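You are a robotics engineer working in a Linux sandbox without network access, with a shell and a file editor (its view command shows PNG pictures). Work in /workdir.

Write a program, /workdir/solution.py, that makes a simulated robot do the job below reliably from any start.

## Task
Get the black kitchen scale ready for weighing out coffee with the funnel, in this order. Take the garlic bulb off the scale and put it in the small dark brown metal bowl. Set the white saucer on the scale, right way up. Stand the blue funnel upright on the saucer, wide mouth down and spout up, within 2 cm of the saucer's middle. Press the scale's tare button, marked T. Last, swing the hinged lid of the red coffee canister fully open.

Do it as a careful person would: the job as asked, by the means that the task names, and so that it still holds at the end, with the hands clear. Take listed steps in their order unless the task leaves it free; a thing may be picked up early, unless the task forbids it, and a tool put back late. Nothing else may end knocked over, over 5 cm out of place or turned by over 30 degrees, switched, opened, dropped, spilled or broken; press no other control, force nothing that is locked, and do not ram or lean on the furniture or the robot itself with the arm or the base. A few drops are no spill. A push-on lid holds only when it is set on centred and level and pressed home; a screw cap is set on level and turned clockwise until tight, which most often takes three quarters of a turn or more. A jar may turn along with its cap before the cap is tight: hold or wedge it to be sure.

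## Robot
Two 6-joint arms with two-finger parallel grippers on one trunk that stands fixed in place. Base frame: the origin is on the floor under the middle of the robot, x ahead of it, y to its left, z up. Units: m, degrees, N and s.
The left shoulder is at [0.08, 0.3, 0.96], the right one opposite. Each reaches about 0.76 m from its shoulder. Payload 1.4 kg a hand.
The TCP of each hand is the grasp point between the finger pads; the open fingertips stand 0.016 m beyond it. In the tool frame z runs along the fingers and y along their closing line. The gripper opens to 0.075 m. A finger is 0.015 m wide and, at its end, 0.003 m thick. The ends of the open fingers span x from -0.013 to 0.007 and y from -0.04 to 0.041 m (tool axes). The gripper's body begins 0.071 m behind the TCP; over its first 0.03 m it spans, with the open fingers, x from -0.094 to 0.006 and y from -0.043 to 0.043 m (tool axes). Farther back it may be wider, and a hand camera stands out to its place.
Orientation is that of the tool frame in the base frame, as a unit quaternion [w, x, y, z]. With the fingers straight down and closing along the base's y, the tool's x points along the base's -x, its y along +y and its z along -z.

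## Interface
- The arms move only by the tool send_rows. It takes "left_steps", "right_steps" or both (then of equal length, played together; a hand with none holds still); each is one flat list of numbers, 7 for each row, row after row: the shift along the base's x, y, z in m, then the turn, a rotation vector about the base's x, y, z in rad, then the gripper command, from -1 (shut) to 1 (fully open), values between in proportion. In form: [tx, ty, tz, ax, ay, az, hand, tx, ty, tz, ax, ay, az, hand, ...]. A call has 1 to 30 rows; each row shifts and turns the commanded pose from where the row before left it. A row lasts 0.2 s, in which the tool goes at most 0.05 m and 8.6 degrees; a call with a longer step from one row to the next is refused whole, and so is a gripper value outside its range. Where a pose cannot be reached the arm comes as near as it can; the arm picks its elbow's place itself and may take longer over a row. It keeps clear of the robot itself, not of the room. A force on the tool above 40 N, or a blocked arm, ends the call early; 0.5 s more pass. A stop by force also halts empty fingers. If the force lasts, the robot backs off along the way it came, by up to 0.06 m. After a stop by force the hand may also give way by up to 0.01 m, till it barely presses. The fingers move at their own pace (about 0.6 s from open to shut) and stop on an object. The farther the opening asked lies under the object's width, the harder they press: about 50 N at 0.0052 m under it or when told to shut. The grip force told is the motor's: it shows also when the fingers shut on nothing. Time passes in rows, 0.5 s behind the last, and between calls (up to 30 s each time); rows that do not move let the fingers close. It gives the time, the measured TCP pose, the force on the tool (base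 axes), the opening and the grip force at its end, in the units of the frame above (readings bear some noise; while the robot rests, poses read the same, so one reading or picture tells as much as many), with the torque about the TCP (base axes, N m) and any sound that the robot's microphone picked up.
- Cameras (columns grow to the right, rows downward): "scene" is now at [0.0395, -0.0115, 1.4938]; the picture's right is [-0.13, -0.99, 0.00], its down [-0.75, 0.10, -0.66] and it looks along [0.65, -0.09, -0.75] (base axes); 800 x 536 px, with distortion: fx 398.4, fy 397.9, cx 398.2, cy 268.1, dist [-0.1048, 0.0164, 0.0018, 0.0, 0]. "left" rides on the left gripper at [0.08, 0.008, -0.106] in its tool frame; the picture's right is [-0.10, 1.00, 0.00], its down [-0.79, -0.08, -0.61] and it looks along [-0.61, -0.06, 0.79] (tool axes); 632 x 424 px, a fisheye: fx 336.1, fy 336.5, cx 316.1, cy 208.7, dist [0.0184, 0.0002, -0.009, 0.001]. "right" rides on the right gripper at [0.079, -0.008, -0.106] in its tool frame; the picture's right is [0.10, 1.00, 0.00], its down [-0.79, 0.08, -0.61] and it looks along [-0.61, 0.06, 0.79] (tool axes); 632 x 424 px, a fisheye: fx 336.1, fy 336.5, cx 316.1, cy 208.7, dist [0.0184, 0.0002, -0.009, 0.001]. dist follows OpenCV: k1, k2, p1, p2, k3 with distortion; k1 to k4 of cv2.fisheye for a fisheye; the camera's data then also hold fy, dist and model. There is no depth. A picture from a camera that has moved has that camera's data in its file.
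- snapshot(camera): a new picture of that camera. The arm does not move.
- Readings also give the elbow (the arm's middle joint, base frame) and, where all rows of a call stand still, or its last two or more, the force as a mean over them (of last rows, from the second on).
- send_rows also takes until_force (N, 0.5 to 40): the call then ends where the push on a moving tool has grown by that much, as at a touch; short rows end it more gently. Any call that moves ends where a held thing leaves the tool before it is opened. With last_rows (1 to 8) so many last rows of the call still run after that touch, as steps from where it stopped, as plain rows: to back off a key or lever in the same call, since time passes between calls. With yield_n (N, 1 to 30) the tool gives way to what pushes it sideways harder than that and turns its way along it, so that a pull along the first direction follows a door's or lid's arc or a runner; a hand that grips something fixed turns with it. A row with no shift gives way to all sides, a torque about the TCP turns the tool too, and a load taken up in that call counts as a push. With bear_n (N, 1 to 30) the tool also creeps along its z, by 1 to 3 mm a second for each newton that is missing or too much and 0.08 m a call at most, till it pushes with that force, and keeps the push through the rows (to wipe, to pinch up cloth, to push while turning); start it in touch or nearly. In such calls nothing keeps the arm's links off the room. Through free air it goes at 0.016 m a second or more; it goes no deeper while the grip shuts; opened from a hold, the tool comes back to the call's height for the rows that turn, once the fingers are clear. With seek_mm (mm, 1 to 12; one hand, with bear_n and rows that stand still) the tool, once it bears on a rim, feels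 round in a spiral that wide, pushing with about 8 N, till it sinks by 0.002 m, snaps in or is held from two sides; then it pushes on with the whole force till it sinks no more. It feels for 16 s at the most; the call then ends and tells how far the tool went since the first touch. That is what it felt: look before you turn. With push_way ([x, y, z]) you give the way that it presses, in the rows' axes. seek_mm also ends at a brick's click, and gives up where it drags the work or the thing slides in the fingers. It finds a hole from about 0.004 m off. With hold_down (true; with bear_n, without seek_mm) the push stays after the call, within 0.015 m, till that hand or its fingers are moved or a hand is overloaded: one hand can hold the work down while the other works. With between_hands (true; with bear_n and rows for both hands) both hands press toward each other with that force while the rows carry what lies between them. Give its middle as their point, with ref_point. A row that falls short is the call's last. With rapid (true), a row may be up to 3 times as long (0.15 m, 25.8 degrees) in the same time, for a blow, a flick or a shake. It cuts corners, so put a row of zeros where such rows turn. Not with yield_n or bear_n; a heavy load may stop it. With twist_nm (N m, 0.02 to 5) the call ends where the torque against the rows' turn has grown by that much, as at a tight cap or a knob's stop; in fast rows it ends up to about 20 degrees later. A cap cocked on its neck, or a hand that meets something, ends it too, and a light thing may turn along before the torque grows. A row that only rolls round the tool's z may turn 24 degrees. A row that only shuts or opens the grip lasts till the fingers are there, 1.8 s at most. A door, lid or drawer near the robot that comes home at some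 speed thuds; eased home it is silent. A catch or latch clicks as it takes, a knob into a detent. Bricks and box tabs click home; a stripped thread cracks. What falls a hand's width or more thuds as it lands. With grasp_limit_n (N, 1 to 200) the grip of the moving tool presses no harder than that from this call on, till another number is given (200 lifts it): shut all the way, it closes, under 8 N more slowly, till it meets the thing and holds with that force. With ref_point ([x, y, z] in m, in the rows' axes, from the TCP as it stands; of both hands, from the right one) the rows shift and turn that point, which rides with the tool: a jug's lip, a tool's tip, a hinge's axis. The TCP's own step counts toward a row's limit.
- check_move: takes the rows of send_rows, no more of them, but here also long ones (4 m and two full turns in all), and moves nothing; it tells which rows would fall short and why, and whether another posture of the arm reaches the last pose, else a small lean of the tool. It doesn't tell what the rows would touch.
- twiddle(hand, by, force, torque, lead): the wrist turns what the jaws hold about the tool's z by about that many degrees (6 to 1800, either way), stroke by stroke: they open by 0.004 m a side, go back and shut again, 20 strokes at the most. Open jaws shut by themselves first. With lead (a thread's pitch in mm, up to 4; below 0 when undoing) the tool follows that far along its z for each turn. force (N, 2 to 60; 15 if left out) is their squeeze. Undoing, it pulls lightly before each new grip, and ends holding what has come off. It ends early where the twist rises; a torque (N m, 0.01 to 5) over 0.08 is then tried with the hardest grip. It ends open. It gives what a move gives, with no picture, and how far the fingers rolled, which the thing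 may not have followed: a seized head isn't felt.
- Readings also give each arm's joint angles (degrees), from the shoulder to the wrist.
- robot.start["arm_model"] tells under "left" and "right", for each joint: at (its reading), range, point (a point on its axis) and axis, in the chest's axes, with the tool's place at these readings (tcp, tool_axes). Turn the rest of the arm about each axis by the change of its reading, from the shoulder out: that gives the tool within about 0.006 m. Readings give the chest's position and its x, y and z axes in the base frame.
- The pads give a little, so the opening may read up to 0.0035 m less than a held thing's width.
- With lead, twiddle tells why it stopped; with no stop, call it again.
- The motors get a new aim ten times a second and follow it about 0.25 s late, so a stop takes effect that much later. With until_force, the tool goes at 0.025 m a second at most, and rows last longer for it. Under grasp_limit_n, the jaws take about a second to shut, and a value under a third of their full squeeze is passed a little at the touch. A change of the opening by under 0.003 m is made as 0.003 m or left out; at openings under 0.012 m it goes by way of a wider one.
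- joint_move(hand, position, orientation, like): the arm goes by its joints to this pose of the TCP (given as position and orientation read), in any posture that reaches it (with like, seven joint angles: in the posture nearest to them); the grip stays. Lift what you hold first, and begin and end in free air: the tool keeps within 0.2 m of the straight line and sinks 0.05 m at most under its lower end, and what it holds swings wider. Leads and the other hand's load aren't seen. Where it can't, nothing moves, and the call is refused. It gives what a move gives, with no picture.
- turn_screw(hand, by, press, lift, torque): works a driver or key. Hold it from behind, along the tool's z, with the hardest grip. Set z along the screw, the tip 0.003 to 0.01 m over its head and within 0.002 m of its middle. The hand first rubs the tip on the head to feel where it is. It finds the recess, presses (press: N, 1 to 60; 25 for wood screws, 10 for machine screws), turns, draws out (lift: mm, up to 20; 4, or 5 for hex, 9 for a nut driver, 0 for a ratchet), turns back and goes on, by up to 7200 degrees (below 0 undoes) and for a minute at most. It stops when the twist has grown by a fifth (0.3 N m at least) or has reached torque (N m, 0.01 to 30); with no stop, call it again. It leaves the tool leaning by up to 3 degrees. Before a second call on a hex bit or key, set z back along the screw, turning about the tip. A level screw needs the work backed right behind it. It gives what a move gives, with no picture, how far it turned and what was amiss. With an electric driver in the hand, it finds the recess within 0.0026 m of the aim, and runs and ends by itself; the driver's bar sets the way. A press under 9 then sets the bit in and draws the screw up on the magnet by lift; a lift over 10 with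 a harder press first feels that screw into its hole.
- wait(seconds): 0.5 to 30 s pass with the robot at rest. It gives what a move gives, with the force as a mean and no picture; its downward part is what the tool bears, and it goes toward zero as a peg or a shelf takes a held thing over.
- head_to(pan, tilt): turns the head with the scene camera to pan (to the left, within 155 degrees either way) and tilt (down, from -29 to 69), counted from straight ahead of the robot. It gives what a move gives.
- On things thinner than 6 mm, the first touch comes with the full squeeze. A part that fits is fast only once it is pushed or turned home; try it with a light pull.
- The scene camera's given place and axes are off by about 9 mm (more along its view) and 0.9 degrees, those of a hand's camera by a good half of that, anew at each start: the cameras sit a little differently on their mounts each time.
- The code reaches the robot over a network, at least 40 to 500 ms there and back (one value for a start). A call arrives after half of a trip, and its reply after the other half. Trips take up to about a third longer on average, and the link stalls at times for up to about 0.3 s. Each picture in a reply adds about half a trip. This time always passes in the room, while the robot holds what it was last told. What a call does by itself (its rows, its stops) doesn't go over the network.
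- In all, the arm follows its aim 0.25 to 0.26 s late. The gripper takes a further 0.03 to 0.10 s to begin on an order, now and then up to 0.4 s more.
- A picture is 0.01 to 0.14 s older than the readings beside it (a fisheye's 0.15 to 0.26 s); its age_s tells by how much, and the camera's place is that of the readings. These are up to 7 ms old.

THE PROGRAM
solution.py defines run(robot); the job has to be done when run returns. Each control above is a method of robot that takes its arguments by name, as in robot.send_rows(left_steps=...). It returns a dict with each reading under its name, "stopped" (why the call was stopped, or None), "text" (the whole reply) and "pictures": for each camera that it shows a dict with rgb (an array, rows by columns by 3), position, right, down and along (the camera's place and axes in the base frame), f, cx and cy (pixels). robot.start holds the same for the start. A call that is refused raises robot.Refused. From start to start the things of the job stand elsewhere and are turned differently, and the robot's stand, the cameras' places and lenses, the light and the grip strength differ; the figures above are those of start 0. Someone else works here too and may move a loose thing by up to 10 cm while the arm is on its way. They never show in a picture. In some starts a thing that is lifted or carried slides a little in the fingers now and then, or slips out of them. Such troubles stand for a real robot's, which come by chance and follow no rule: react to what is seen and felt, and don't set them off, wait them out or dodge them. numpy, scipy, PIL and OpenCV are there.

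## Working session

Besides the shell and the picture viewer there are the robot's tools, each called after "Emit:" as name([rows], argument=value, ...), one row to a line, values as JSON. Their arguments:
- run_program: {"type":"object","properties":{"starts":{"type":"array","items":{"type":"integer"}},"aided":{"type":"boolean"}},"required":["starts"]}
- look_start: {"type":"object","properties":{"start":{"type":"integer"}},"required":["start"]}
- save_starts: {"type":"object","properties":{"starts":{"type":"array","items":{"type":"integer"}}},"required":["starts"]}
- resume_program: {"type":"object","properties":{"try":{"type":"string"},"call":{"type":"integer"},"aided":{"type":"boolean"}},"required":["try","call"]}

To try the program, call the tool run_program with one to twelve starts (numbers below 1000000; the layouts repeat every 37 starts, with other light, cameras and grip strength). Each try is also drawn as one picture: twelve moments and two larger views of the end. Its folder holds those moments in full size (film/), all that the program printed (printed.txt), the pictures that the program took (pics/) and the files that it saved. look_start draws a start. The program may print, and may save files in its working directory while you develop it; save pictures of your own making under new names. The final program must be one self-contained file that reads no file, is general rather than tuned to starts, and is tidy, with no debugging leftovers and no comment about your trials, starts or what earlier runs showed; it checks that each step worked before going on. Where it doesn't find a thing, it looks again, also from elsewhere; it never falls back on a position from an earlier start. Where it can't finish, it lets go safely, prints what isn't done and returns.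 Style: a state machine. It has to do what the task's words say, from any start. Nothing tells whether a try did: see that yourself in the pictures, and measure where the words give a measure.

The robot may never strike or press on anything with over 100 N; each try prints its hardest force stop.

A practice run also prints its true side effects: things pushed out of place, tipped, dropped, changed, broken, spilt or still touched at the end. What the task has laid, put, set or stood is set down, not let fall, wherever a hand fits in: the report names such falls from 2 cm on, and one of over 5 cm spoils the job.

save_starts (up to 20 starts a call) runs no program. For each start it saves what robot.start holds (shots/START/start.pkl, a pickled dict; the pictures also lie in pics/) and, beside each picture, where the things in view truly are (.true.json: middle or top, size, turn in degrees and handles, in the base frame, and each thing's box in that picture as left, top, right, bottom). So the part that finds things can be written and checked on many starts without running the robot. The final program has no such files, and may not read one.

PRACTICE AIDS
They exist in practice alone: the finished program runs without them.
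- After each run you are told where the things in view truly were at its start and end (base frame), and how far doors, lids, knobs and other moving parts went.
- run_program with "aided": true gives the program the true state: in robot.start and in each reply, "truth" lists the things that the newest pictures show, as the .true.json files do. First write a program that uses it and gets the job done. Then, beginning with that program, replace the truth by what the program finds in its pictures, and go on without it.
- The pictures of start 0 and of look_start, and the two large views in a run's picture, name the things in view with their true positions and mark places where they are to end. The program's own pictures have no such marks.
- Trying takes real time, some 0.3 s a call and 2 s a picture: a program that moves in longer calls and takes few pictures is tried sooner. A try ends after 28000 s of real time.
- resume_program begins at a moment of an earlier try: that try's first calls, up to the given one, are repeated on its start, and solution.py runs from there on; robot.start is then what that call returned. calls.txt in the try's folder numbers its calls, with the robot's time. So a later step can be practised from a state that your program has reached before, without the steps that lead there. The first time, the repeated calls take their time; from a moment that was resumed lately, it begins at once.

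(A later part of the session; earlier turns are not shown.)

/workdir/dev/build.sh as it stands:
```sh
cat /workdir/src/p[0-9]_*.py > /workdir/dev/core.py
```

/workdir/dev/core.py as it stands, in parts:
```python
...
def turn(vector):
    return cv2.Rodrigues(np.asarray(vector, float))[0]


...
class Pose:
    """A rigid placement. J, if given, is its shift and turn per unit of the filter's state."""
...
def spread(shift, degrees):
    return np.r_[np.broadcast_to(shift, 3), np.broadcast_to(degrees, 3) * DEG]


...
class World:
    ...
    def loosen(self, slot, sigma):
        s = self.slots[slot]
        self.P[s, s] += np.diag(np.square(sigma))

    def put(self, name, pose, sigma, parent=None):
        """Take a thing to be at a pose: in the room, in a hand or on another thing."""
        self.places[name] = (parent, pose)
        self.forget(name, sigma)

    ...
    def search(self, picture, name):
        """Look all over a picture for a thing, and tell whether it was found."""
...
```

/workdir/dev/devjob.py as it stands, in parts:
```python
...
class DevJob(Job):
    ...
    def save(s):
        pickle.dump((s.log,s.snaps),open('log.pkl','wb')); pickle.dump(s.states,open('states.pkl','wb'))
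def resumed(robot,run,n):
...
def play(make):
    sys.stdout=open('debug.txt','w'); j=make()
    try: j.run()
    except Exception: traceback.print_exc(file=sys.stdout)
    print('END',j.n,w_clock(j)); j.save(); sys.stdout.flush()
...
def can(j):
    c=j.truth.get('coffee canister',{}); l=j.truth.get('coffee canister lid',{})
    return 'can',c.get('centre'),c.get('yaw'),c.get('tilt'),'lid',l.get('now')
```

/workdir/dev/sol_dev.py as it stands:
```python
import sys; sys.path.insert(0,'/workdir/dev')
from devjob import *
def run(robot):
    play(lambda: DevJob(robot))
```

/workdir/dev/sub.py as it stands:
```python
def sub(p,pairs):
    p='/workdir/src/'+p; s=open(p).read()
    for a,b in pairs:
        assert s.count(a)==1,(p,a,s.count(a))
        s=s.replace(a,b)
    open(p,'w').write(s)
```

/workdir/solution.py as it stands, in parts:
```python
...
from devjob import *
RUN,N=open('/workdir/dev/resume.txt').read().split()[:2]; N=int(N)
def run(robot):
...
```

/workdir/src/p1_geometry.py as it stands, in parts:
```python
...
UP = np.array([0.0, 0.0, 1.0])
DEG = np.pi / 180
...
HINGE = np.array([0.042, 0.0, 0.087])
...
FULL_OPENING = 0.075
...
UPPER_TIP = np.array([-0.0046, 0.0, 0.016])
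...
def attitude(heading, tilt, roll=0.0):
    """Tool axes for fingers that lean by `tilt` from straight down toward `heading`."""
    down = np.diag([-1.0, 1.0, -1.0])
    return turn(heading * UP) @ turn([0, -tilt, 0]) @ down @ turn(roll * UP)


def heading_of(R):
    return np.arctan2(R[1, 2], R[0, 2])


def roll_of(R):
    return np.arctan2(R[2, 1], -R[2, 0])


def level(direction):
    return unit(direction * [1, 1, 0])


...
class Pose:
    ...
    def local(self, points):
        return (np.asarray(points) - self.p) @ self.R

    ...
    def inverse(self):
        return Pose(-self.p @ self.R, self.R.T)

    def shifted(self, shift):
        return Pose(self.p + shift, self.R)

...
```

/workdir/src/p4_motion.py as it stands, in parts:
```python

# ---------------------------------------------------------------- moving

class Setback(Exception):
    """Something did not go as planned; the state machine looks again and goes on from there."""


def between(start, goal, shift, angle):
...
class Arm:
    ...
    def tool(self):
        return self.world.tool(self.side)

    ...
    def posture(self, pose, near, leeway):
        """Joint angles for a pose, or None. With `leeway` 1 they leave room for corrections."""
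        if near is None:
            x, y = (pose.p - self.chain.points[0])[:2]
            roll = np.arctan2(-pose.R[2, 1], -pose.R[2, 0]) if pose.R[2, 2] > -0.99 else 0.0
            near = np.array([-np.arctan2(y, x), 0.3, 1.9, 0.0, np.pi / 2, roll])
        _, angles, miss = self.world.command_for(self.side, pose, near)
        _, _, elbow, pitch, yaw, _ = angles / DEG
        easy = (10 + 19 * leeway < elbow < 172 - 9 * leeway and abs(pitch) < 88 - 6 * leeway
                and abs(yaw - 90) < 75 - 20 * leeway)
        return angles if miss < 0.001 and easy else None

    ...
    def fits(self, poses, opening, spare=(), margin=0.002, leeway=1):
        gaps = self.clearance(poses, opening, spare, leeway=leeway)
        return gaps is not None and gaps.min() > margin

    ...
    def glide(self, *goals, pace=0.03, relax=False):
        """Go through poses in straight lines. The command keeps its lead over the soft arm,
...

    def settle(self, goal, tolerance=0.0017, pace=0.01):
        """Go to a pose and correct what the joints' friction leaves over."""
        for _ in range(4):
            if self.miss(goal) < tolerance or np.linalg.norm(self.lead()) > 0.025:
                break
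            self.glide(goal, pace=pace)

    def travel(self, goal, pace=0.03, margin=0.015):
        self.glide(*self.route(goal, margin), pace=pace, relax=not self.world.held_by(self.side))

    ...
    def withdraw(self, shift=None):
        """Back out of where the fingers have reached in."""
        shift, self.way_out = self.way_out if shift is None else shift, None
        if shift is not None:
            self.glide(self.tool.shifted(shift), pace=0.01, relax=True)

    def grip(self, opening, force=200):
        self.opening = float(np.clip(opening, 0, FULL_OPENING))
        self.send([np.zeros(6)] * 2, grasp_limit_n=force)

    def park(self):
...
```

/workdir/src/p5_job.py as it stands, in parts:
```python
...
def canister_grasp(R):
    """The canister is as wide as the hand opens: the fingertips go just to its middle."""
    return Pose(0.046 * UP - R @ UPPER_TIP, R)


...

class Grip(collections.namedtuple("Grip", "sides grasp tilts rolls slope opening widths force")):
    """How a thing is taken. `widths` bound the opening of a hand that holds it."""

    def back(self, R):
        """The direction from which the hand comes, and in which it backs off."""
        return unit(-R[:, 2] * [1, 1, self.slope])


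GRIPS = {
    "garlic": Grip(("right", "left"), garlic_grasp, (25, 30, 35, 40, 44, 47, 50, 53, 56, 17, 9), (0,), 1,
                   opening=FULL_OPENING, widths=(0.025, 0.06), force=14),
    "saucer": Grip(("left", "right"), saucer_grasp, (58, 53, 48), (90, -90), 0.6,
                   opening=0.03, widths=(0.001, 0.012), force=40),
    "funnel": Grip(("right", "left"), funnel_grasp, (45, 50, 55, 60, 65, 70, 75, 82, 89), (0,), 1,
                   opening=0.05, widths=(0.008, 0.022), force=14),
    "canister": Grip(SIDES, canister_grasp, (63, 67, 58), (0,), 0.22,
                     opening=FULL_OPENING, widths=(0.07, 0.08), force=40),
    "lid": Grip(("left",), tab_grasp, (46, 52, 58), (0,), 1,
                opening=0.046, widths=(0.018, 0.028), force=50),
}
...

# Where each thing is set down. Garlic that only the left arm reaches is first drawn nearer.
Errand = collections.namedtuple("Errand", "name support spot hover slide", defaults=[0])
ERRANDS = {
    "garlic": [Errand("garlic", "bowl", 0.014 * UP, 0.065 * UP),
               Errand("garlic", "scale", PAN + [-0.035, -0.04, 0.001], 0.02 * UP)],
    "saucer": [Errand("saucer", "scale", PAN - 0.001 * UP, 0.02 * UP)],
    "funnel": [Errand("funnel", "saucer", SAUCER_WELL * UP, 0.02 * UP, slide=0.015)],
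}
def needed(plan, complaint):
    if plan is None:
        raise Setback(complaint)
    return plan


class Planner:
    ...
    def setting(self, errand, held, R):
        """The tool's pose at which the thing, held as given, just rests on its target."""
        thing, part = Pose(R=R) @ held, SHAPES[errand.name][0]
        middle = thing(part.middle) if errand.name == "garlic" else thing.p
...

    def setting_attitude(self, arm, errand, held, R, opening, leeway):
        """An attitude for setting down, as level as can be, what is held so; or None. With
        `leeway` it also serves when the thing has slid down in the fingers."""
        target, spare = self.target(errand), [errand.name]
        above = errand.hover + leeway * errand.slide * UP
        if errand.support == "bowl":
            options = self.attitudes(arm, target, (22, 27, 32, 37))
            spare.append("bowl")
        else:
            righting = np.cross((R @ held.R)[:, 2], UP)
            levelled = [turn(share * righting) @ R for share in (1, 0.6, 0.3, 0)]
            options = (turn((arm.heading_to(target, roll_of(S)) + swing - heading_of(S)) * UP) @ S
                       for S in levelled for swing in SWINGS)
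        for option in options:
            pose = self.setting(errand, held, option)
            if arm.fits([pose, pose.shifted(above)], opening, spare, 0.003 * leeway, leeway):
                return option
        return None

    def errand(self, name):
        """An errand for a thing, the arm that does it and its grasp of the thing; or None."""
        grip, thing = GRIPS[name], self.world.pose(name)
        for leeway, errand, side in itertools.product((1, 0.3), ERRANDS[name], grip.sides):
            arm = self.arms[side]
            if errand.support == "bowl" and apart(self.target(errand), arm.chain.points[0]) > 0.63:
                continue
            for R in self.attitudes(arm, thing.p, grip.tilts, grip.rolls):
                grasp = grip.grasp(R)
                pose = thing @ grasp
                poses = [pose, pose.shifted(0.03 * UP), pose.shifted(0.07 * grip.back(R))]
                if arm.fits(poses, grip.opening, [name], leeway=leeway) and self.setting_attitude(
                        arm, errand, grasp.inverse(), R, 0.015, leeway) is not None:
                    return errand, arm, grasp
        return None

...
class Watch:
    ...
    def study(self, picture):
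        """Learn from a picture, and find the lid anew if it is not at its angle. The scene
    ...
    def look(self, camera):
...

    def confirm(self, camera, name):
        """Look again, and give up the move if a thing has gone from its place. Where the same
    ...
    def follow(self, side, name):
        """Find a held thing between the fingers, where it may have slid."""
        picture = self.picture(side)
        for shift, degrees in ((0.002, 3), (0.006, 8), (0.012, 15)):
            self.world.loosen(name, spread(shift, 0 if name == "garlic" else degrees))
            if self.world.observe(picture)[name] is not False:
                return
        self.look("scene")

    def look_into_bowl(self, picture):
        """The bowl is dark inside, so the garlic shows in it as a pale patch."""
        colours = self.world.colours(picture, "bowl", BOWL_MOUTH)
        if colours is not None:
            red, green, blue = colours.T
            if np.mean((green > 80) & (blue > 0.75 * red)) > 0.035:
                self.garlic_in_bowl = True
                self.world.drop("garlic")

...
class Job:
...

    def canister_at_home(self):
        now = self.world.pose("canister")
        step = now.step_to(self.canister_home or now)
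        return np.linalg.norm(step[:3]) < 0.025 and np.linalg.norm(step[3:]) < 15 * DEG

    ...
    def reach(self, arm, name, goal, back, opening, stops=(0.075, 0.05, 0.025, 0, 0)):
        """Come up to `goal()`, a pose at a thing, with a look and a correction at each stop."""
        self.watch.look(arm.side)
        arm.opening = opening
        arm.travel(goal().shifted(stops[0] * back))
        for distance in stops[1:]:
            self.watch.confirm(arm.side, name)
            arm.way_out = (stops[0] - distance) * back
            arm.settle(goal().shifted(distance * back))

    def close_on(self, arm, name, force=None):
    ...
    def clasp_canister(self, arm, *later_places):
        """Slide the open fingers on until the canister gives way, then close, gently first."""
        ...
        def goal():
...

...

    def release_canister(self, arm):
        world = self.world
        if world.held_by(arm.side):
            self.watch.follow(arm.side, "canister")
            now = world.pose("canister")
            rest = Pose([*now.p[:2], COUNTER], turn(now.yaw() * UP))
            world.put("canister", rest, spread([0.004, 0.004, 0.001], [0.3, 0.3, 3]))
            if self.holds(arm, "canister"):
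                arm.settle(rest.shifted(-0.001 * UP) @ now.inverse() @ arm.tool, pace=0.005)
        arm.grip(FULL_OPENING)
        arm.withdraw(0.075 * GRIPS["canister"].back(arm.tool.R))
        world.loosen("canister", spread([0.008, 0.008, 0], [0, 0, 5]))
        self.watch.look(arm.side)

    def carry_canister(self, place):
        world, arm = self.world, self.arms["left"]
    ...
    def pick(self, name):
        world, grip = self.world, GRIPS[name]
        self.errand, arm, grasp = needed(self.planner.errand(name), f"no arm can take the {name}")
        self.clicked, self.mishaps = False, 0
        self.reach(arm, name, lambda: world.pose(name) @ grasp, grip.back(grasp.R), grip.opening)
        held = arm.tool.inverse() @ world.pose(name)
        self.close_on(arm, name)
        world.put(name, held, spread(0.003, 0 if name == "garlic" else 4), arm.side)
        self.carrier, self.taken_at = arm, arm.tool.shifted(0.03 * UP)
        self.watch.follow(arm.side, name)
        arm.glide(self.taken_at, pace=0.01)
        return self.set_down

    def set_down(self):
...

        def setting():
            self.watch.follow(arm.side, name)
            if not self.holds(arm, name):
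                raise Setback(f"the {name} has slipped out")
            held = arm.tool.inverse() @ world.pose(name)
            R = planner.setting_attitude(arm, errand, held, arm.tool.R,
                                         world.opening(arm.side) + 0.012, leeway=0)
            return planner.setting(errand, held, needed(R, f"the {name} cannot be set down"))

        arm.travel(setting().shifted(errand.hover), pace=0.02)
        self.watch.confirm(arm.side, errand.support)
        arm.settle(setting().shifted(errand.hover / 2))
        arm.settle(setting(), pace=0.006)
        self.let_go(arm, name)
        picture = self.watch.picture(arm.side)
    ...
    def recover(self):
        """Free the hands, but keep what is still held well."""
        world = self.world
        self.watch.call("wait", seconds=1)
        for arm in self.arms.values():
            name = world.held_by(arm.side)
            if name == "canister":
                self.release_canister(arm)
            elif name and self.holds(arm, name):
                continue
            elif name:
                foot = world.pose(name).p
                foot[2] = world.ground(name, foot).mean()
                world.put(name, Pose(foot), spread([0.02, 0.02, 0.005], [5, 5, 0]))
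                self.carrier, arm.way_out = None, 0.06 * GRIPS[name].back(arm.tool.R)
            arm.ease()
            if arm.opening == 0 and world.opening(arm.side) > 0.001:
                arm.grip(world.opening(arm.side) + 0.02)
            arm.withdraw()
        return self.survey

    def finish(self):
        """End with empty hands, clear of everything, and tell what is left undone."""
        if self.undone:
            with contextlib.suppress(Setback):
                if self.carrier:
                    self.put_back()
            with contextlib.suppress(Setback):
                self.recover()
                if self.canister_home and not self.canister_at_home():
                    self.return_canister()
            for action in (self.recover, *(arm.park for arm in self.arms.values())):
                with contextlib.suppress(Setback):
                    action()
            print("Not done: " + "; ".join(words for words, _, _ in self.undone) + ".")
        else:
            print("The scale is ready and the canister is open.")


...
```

```bash
cd /workdir/dev && python3 - <<'E'
from sub import sub
sub('p1_geometry.py',[
('''def roll_of(R):''','''def tilt_of(R):
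    return np.arccos(np.clip(-R[2, 2], -1, 1))


def roll_of(R):'''),
])
sub('p4_motion.py',[
('''            roll = np.arctan2(-pose.R[2, 1], -pose.R[2, 0]) if pose.R[2, 2] > -0.99 else 0.0''',
 '''            roll = -roll_of(pose.R) if tilt_of(pose.R) > 8 * DEG else 0.0'''),
('''    def settle(self, goal, tolerance=0.0017, pace=0.01):''','''    def settle(self, goal, tolerance=PRECISION, pace=0.01):'''),
('''# ---------------------------------------------------------------- moving

''','''# ---------------------------------------------------------------- moving

PRECISION = 0.0017


'''),
])
sub('p5_job.py',[
('''class Grip(collections.namedtuple("Grip", "sides grasp tilts rolls slope opening widths force")):
    """How a thing is taken. `widths` bound the opening of a hand that holds it."""
''','''class Grip(collections.namedtuple(
        "Grip", "sides grasp tilts rolls slope opening widths force pivots")):
    """How a thing is taken. `widths` bound the opening of a hand that holds it, and `pivots`
    tells how freely it can turn about the tool's axes."""
'''),
('''    "garlic": Grip(("right", "left"), garlic_grasp, (25, 30, 35, 40, 44, 47, 50, 53, 56, 17, 9), (0,), 1,
                   opening=FULL_OPENING, widths=(0.025, 0.06), force=14),''',
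'''    "garlic": Grip(("right", "left"), garlic_grasp, (25, 30, 35, 40, 44, 47, 50, 53, 56, 17, 9),
                   (0,), 1, opening=FULL_OPENING, widths=(0.025, 0.06), force=14, pivots=0),'''),
('''opening=0.03, widths=(0.001, 0.012), force=40),''','''opening=0.03, widths=(0.001, 0.012), force=40, pivots=1),'''),
('''opening=0.05, widths=(0.008, 0.022), force=14),''','''opening=0.05, widths=(0.008, 0.022), force=14, pivots=1),'''),
('''opening=FULL_OPENING, widths=(0.07, 0.08), force=40),''','''opening=FULL_OPENING, widths=(0.07, 0.08), force=40, pivots=(0.1, 1, 0.1)),'''),
('''opening=0.046, widths=(0.018, 0.028), force=50),''','''opening=0.046, widths=(0.018, 0.028), force=50, pivots=0),'''),
('''            self.world.loosen(name, spread(shift, 0 if name == "garlic" else degrees))''',
 '''            self.world.loosen(name, spread(shift, np.multiply(degrees, GRIPS[name].pivots)))'''),
('''spread(0.003, 0 if name == "garlic" else 4), arm.side)''','''spread(0.003, 4 * grip.pivots), arm.side)'''),
# reach reserve
('''"name support spot hover slide", defaults=[0])''','''"name support spot hover reserve", defaults=[0])'''),
('''slide=0.015''','''reserve=0.04'''),
('''# Where each thing is set down. Garlic that only the left arm reaches is first drawn nearer.
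''','''# Where each thing is set down. Garlic that only the left arm reaches is first drawn nearer.
# The hand stops at `hover` over the spot; `reserve` is kept in reach for a thing that slides.
'''),
('''    def setting_attitude(self, arm, errand, held, R, opening, leeway):
        """An attitude for setting down, as level as can be, what is held so; or None. With
        `leeway` it also serves when the thing has slid down in the fingers."""
        target, spare = self.target(errand), [errand.name]
        above = errand.hover + leeway * errand.slide * UP
''','''    def setting_attitude(self, arm, errand, held, R, opening, height, leeway):
        """An attitude for setting down from a height, as level as can be, what is held so;
        or None."""
        target, spare = self.target(errand), [errand.name]
'''),
('''            if arm.fits([pose, pose.shifted(above)], opening, spare, 0.003 * leeway, leeway):''',
 '''            if arm.fits([pose, pose.shifted(height * UP)], opening, spare, 0.003 * leeway, leeway):'''),
('''0.014 * UP, 0.065 * UP),''','''0.014 * UP, hover=0.065),'''),
('''PAN + [-0.035, -0.04, 0.001], 0.02 * UP)],''','''PAN + [-0.035, -0.04, 0.001], hover=0.02)],'''),
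('''PAN - 0.001 * UP, 0.02 * UP)],''','''PAN - 0.001 * UP, hover=0.02)],'''),
('''SAUCER_WELL * UP, 0.02 * UP, ''','''SAUCER_WELL * UP, hover=0.02, '''),
('''        for leeway, errand, side in itertools.product((1, 0.3), ERRANDS[name], grip.sides):
            arm = self.arms[side]
''','''        for leeway, errand, side in itertools.product((1, 0.3), ERRANDS[name], grip.sides):
            arm, height = self.arms[side], errand.hover + leeway * errand.reserve
'''),
('''grasp.inverse(), R, 0.015, leeway) is not None:''','''grasp.inverse(), R, 0.015, height, leeway) is not None:'''),
('''        def setting():
            self.watch.follow(arm.side, name)''','''        def over_target(height):
            self.watch.follow(arm.side, name)'''),
('''                                         world.opening(arm.side) + 0.012, leeway=0)
            return planner.setting(errand, held, needed(R, f"the {name} cannot be set down"))

        arm.travel(setting().shifted(errand.hover), pace=0.02)
        self.watch.confirm(arm.side, errand.support)
        arm.settle(setting().shifted(errand.hover / 2))
        arm.settle(setting(), pace=0.006)
''','''                                         world.opening(arm.side) + 0.012, height, leeway=0)
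            pose = planner.setting(errand, held, needed(R, f"the {name} cannot be set down"))
            return pose.shifted(height * UP)

        arm.travel(over_target(errand.hover), pace=0.02)
        self.watch.confirm(arm.side, errand.support)
        arm.settle(over_target(errand.hover / 2))
        arm.settle(over_target(0), pace=0.006)
'''),
# approach
('''            arm.settle(goal().shifted(distance * back))
''','''            arm.settle(goal().shifted(distance * back), PRECISION + 0.1 * (distance - stops[-1]))
'''),
# canister release
('''    def canister_at_home(self):''','''    def around_canister(self, arm):
        tip = self.world.pose("canister").local(arm.tool(UPPER_TIP))
        return np.hypot(*tip[:2]) < 0.02 and tip[2] < HINGE[2]

    def canister_at_home(self):'''),
('''    def release_canister(self, arm):
''','''    def slide_off_canister(self, arm):
        """The canister can jam in the open hand and come along with it. Then it is pushed back,
        and the hand rocks as it backs off again."""
        world, R = self.world, arm.tool.R
        rest, back = world.pose("canister").shifted(0), GRIPS["canister"].back(R)
        heading, tilt = heading_of(R), min(tilt_of(R), 67 * DEG)
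        for rock in np.array([0, 4, 7]) * DEG:
            attitudes = [attitude(heading + rock * np.cos(k * np.pi), tilt, rock * np.sin(k) / 2)
                         for k in range(10)]
            arm.glide(*[canister_grasp(S).shifted(rest.p + 0.004 * k * back)
                        for k, S in enumerate(attitudes, 1)], pace=0.005, relax=True)
            picture = self.watch.picture(arm.side)
            for dragged in (0.0, 0.02, 0.04):
                world.put("canister", rest.shifted(dragged * level(back)),
                          spread([0.007, 0.007, 0.001], [0.3, 0.3, 4]))
                if self.watch.study(picture)["canister"]:
                    break
            if not self.around_canister(arm):
                return
        raise Setback(f"the canister is jammed in the {arm.side} hand")

    def release_canister(self, arm):
'''),
('''        arm.grip(FULL_OPENING)
        arm.withdraw(0.075 * GRIPS["canister"].back(arm.tool.R))
        world.loosen("canister", spread([0.008, 0.008, 0], [0, 0, 5]))
''','''        arm.grip(FULL_OPENING)
        if self.around_canister(arm):
            self.slide_off_canister(arm)
        arm.withdraw(0.04 * GRIPS["canister"].back(arm.tool.R))
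        world.loosen("canister", spread([0.004, 0.004, 0], [0, 0, 2]))
'''),
('''            if name == "canister":
                self.release_canister(arm)
''','''            if name == "canister" or "canister" in world.places and self.around_canister(arm):
                self.release_canister(arm)
'''),
('''            for action in (self.recover, *(arm.park for arm in self.arms.values())):
                with contextlib.suppress(Setback):
                    action()
''','''            with contextlib.suppress(Setback):
                self.recover()
                for arm in self.arms.values():
                    arm.park()
'''),
])
E
grep -n "arctan2(-pose\|def roll_of" -A1 ../src/*.py; sh build.sh; python3 t19.py > after.txt; python3 - <<'E'
import re
for a,b in zip(open('before.txt'),open('after.txt')):
    f=lambda s:(re.search(r'fun:\S+ \S+ \S+',s).group(0),s.split()[-1])
    if f(a)[0]!=f(b)[0]: print(a[:3],f(a),f(b))
E
grep -c FAIL after.txt
```

```text
../src/p1_geometry.py:74:def roll_of(R):
../src/p1_geometry.py-75-    return np.arctan2(R[2, 1], -R[2, 0])
 0  ('fun:r h5 t70', '4.4s') ('fun:r h5 t75', '4.4s')
 1  ('fun:r h12 t55', '0.3s') ('fun:r h12 t60', '0.8s')
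 2  ('fun:r h11 t55', '2.3s') ('fun:r h11 t60', '3.9s')
 3  ('fun:r h8 t50', '0.7s') ('fun:r h8 t55', '1.8s')
 4  ('fun:r h15 t60', '3.8s') ('fun:r h47 t65', '14.4s')
 5  ('fun:r h13 t55', '0.8s') ('fun:r h13 t60', '1.9s')
 6  ('fun:r h13 t55', '2.4s') ('fun:r h13 t60', '3.9s')
 9  ('fun:r h13 t55', '0.9s') ('fun:r h13 t60', '2.0s')
10  ('fun:r h13 t60', '0.8s') ('fun:r h13 t65', '1.8s')
11  ('fun:r h11 t55', '0.9s') ('fun:r h11 t60', '1.9s')
12  ('fun:r h-1 t65', '2.4s') ('fun:r h-1 t70', '2.8s')
13  ('fun:r h9 t55', '2.1s') ('fun:r h9 t60', '3.6s')
14  ('fun:r h15 t60', '2.1s') ('fun:r h47 t65', '10.5s')
16  ('fun:r h16 t45', '0.1s') ('fun:r h16 t50', '0.7s')
17  ('fun:r h7 t50', '0.7s') ('fun:r h7 t55', '1.6s')
18  ('fun:r h11 t55', '0.9s') ('fun:r h11 t60', '1.9s')
19  ('fun:r h33 t70', '13.4s') ('fun:r h33 t75', '12.6s')
21  ('fun:r h8 t50', '0.4s') ('fun:r h8 t55', '1.0s')
22  ('fun:r h18 t65', '1.6s') ('fun:r h18 t70', '2.6s')
23  ('fun:r h3 t70', '6.5s') ('fun:r h3 t75', '7.5s')
24  ('fun:r h15 t60', '0.9s') ('fun:r h15 t65', '2.1s')
25  ('fun:r h8 t50', '0.6s') ('fun:r h8 t55', '1.2s')
26  ('fun:r h13 t55', '1.0s') ('fun:r h13 t60', '2.2s')
27  ('fun:r h12 t55', '0.4s') ('fun:r h12 t60', '1.0s')
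28  ('fun:r h9 t50', '0.8s') ('fun:r h9 t55', '1.9s')
29  ('fun:r h17 t60', '33.5s') ('fun:r h37 t65', '40.3s')
30  ('fun:r h9 t55', '1.9s') ('fun:r h9 t60', '3.6s')
31  ('fun:r h9 t50', '0.7s') ('fun:r h9 t55', '1.8s')
32  ('fun:r h-3 t55', '2.0s') ('fun:r h-3 t60', '3.7s')
33  ('fun:r h10 t55', '0.8s') ('fun:r h10 t60', '2.0s')
35  ('fun:r h13 t60', '1.8s') ('fun:r h33 t65', '8.4s')
36  ('fun:r h15 t60', '3.6s') ('fun:r h15 t65', '5.4s')
0
```

```bash
cd /workdir/dev && python3 - <<'E'
from sub import sub
sub('p5_job.py',[
('''        tip = self.world.pose("canister").local(arm.tool(UPPER_TIP))
        return np.hypot(*tip[:2]) < 0.02 and tip[2] < HINGE[2]
''','''        if "canister" not in self.world.places or self.world.opening(arm.side) < 0.07:
            return False
        tip = self.world.pose("canister").local(arm.tool(UPPER_TIP))
        return np.hypot(*tip[:2]) < 0.02 and tip[2] < HINGE[2]
'''),
('''name == "canister" or "canister" in world.places and self.around_canister(arm):''','''name == "canister" or self.around_canister(arm):'''),
('''            picture = self.watch.picture(arm.side)
            for dragged in (0.0, 0.02, 0.04):
                world.put("canister", rest.shifted(dragged * level(back)),
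                          spread([0.007, 0.007, 0.001], [0.3, 0.3, 4]))
                if self.watch.study(picture)["canister"]:
                    break
''','''            self.watch.find_canister(arm.side, [rest.shifted(dragged * level(back))
                                                for dragged in (0.0, 0.02, 0.04)])
'''),
('''    def look_into_bowl(self, picture):''','''    def find_canister(self, side, places):
        """Try the canister at these places in turn. It is left at the first if none fits."""
        picture, doubt = self.picture(side), spread([0.007, 0.007, 0.001], [0.3, 0.3, 4])
        for place in places:
            self.world.put("canister", place, doubt)
            if self.study(picture)["canister"]:
                return
        self.world.put("canister", places[0], doubt)

    def look_into_bowl(self, picture):'''),
('''        arm.grip(FULL_OPENING)
        if self.around_canister(arm):
            self.slide_off_canister(arm)
''','''        around = self.around_canister(arm)
        arm.grip(FULL_OPENING)
        if around:
            self.slide_off_canister(arm)
'''),
])
E
sh build.sh
cat > sol_rel.py <<'E'
import sys; sys.path.insert(0,'/workdir/dev')
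from devjob import *
RUN,N=open('/workdir/dev/resume.txt').read().split()[:2]; N=int(N)
def run(robot):
    """Practice: release from the real deep hold, then clasp too deep on purpose and release again."""
    sys.stdout=open('debug.txt','w'); j=resumed(robot,RUN,N); w=j.world; arm=j.arms['left']; arm.opening=0
    rng=np.random.default_rng(1)
    try:
        j.release_canister(arm); print('== first',can(j))
        for k in range(7):
            j.clasp_canister(arm); arm.grip(FULL_OPENING)
            t=arm.tool; d=rng.uniform(.008,.018); h=rng.uniform(-.004,.012)
            goal=t.shifted(d*level(t.R[:,2])+h*UP); arm.settle(goal,pace=.003)
            arm.grip(0,40); w.loosen('canister',spread([.008,.008,0],[0,0,3])); j.watch.look('left')
            t=arm.tool; r=rng.choice([-1,1])*rng.uniform(2,4); arm.glide(Pose(t.p,t.R@turn(r*DEG*UP)),pace=.003)
            w.loosen('canister',spread([.003,.003,0.002],[2,2,2])); j.watch.look('left')
            print('== deep',(w.pose('canister').local(arm.tool(UPPER_TIP))*1000).round(),'roll %.1f'%r,can(j))
            w.put("canister", arm.tool.inverse() @ w.pose("canister"), spread(0.002, 2), "left")
            j.release_canister(arm); print('== after',can(j))
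    except Exception: traceback.print_exc(file=sys.stdout)
    j.save(); sys.stdout.flush()
E
cp sol_rel.py ../solution.py
```

```text
(no output)
```

Emit:
resume_program(try="028_start31", call=355, aided=true)

```text
start 31: the program ran to its end; ended at 808 s after 271 calls; force stops 0; side effects: none; picture: runs/030_start31/film.png
truly, at the start (base frame, m): garlic middle [0.64, -0.088, 0.936], turned 77.0 degrees; copper bowl middle [0.468, -0.268, 0.93], turned -70.0 degrees; saucer middle [0.496, 0.136, 0.911], turned 177.0 degrees; kitchen scale pan top [0.598, -0.05, 0.918], turned -90.0 degrees; funnel middle [0.634, -0.219, 0.962], turned -90.0 degrees; kitchen scale tare button middle [0.494, -0.105, 0.919], slid to -0.0 (shut 0.0, open 0.002); coffee canister lid middle [0.658, 0.15, 0.989], turned to -0.0 degrees (shut 0.0, open 105.0); front right gas knob middle [0.56, 0.5, 0.919], turned to 0.0 degrees (shut 0.0, open 180.0); silicone pot grip middle [0.35, -0.592, 1.051], turned -90.0 degrees; back right gas knob middle [0.56, 0.563, 0.919], turned to 0.0 degrees (shut 0.0, open 180.0); kitchen scale middle [0.58, -0.05, 0.909], turned -90.0 degrees; utensil unit top drawer middle [0.644, -0.265, 0.719], slid to 0.0 (shut 0.0, open 0.43); matches box middle [0.68, -0.39, 0.915], turned -90.0 degrees; coffee canister middle [0.66, 0.15, 0.942], turned -90.0 degrees; back middle gas knob middle [0.56, 0.625, 0.919], turned to 0.0 degrees (shut 0.0, open 180.0); silicone pot grip middle [0.35, -0.676, 1.051], turned -90.0 degrees
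truly, at the end (base frame, m): garlic middle [0.463, -0.268, 0.924], turned 78.0 degrees; copper bowl middle [0.468, -0.268, 0.93], turned -69.0 degrees; saucer middle [0.6, -0.05, 0.929], turned 165.0 degrees; kitchen scale pan top [0.598, -0.05, 0.918], turned -90.0 degrees; funnel middle [0.601, -0.059, 1.001], turned -76.0 degrees; kitchen scale tare button middle [0.494, -0.105, 0.919], slid to -0.0 (shut 0.0, open 0.002); coffee canister lid middle [0.686, 0.174, 1.003], turned to 19.1 degrees (shut 0.0, open 105.0); coffee canister middle [0.685, 0.174, 0.942], turned -123.0 degrees; kitchen scale middle [0.58, -0.05, 0.909], turned -90.0 degrees; spatula middle [0.842, 0.196, 1.027], turned -141.0 degrees; spatula middle [0.833, 0.136, 1.039], turned -126.0 degrees; utensil caddy middle [0.876, 0.167, 0.97], turned -90.0 degrees; front right gas knob middle [0.56, 0.5, 0.919], turned to 0.0 degrees (shut 0.0, open 180.0); kettle whistle middle [0.811, 0.366, 1.069], turned to -0.0 degrees (shut 0.0, open 70.0); silicone pot grip middle [0.35, -0.592, 1.051], turned -90.0 degrees; serving spoon middle [0.889, 0.211, 1.035], turned -156.0 degrees
truly, parts that move: kitchen scale tare button slides from 0 (shut) to 2 (open) mm: -0 at the start, -0 to -0 on the way, -0 at the end; coffee canister lid turns from 0 (shut) to 105 (open) degrees: -0 at the start, -0 to 26.3 on the way, 19.1 at the end; front right gas knob turns from 0 (shut) to 180 (open) degrees: 0 at the start, 0 to 0 on the way, 0 at the end; back right gas knob turns from 0 (shut) to 180 (open) degrees: 0 at the start, 0 to 0 on the way, 0 at the end; utensil unit top drawer slides from 0 (shut) to 430 (open) mm: 0 at the start, 0 to 0 on the way, 0 at the end; back middle gas knob turns from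 0 (shut) to 180 (open) degrees: 0 at the start, 0 to 0 on the way, 0 at the end; kettle whistle turns from 0 (shut) to 70 (open) degrees: -0 at the start, -0 to -0 on the way, -0 at the end
```

```bash
cd /workdir && grep -E "^==|Trace|Error|Setback|STOPPED|File" $(ls -d runs/030*)/debug.txt | cut -c1-150;  head -12 $(ls -d runs/030*)/debug.txt | sed 's/ sau+([^)]*)//; s/ fun+([^)]*)//; s/ bow+([^)]*)//; s/ sca+([^)]*)//' | cut -c1-150
```

```text
== first ('can', [0.655, 0.151, 0.942], -93.0, 0, 'lid', 25.0)
== deep [10.  4. 52.] roll -3.9 ('can', [0.662, 0.154, 0.945], -91.0, 3, 'lid', 26.3)
== after ('can', [0.658, 0.159, 0.942], -97.0, 0, 'lid', 26.2)
== deep [ 8.  3. 49.] roll -3.7 ('can', [0.661, 0.161, 0.944], -95.0, 2, 'lid', 26.0)
== after ('can', [0.657, 0.166, 0.942], -103.0, 0, 'lid', 24.2)
== deep [10.  4. 46.] roll -3.5 ('can', [0.661, 0.165, 0.945], -103.0, 3, 'lid', 23.9)
== after ('can', [0.656, 0.171, 0.942], -109.0, 0, 'lid', 23.7)
== deep [ 7.  3. 45.] roll -3.6 ('can', [0.667, 0.171, 0.944], -110.0, 2, 'lid', 22.7)
== after ('can', [0.663, 0.178, 0.942], -117.0, 0, 'lid', 22.6)
== deep [ 8.  3. 51.] roll 2.8 ('can', [0.672, 0.176, 0.944], -118.0, 2, 'lid', 21.9)
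== after ('can', [0.67, 0.179, 0.942], -121.0, 0, 'lid', 21.5)
== deep [ 5.  2. 49.] roll -3.5 ('can', [0.678, 0.177, 0.944], -121.0, 2, 'lid', 19.7)
== after ('can', [0.678, 0.177, 0.942], -123.0, 0, 'lid', 19.6)
== deep [ 7.  3. 50.] roll -3.9 ('can', [0.686, 0.175, 0.945], -122.0, 3, 'lid', 19.3)
== after ('can', [0.685, 0.174, 0.942], -123.0, 0, 'lid', 19.1)
 #356 look left  can+(-4 3 -1)L2/1y-0/-1 lid+26/25 
 #357 t482 l -> (654 149 961) h25 t65 r3  err [4. 2. 0.] 0.4deg lead [-4. -2. -0.] w74.2
 #358 t483 l -> (654 149 961) h25 t65 r3  err [2. 1. 0.] 0.6deg lead [-6. -3. -1.] w74.2
 #359 t484 l -> (654 149 961) h25 t65 r3  err [2. 1. 0.] 0.5deg lead [-8. -4. -1.] w74.2
 #360 t485 l -> (654 149 961) h25 t65 r3  err [1. 0. 0.] 0.5deg lead [-10.  -4.  -1.] w74.2
 #361 grip 0.075 0.0 0.075 0.0
 #362 t489 l -> (610 130 953) h25 t65 r0 via9 err [ 5.  7. -8.] 0.9deg lead [-5. -7.  8.] w75.0
 #364 look left  can+(-4 -1 -0)y-4/-3 lid+26/25 
 #365 t493 l -> (580 120 948) h25 t65 r1  err [ 3. 10. -7.] 1.3deg lead [ -3. -10.   7.] w75.0
 #367 look left  can+(-2 -1 -0)y-5/-3L3/3 lid+26/25 
== first ('can', [0.655, 0.151, 0.942], -93.0, 0, 'lid', 25.0)
 #368 look left  can+(-3 -1 -1)y-5/-3L3/3 lid+26/25 
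```

```bash
cd /workdir/dev && python3 - <<'E'
from sub import sub
sub('p5_job.py',[
('''arm.withdraw(0.04 * GRIPS["canister"].back(arm.tool.R))''','''arm.withdraw(0.04 * GRIPS["canister"].back(arm.tool.R) + 0.01 * UP)'''),
])
E
sh build.sh; cp sol_dev.py ../solution.py
```

```text
(no output)
```

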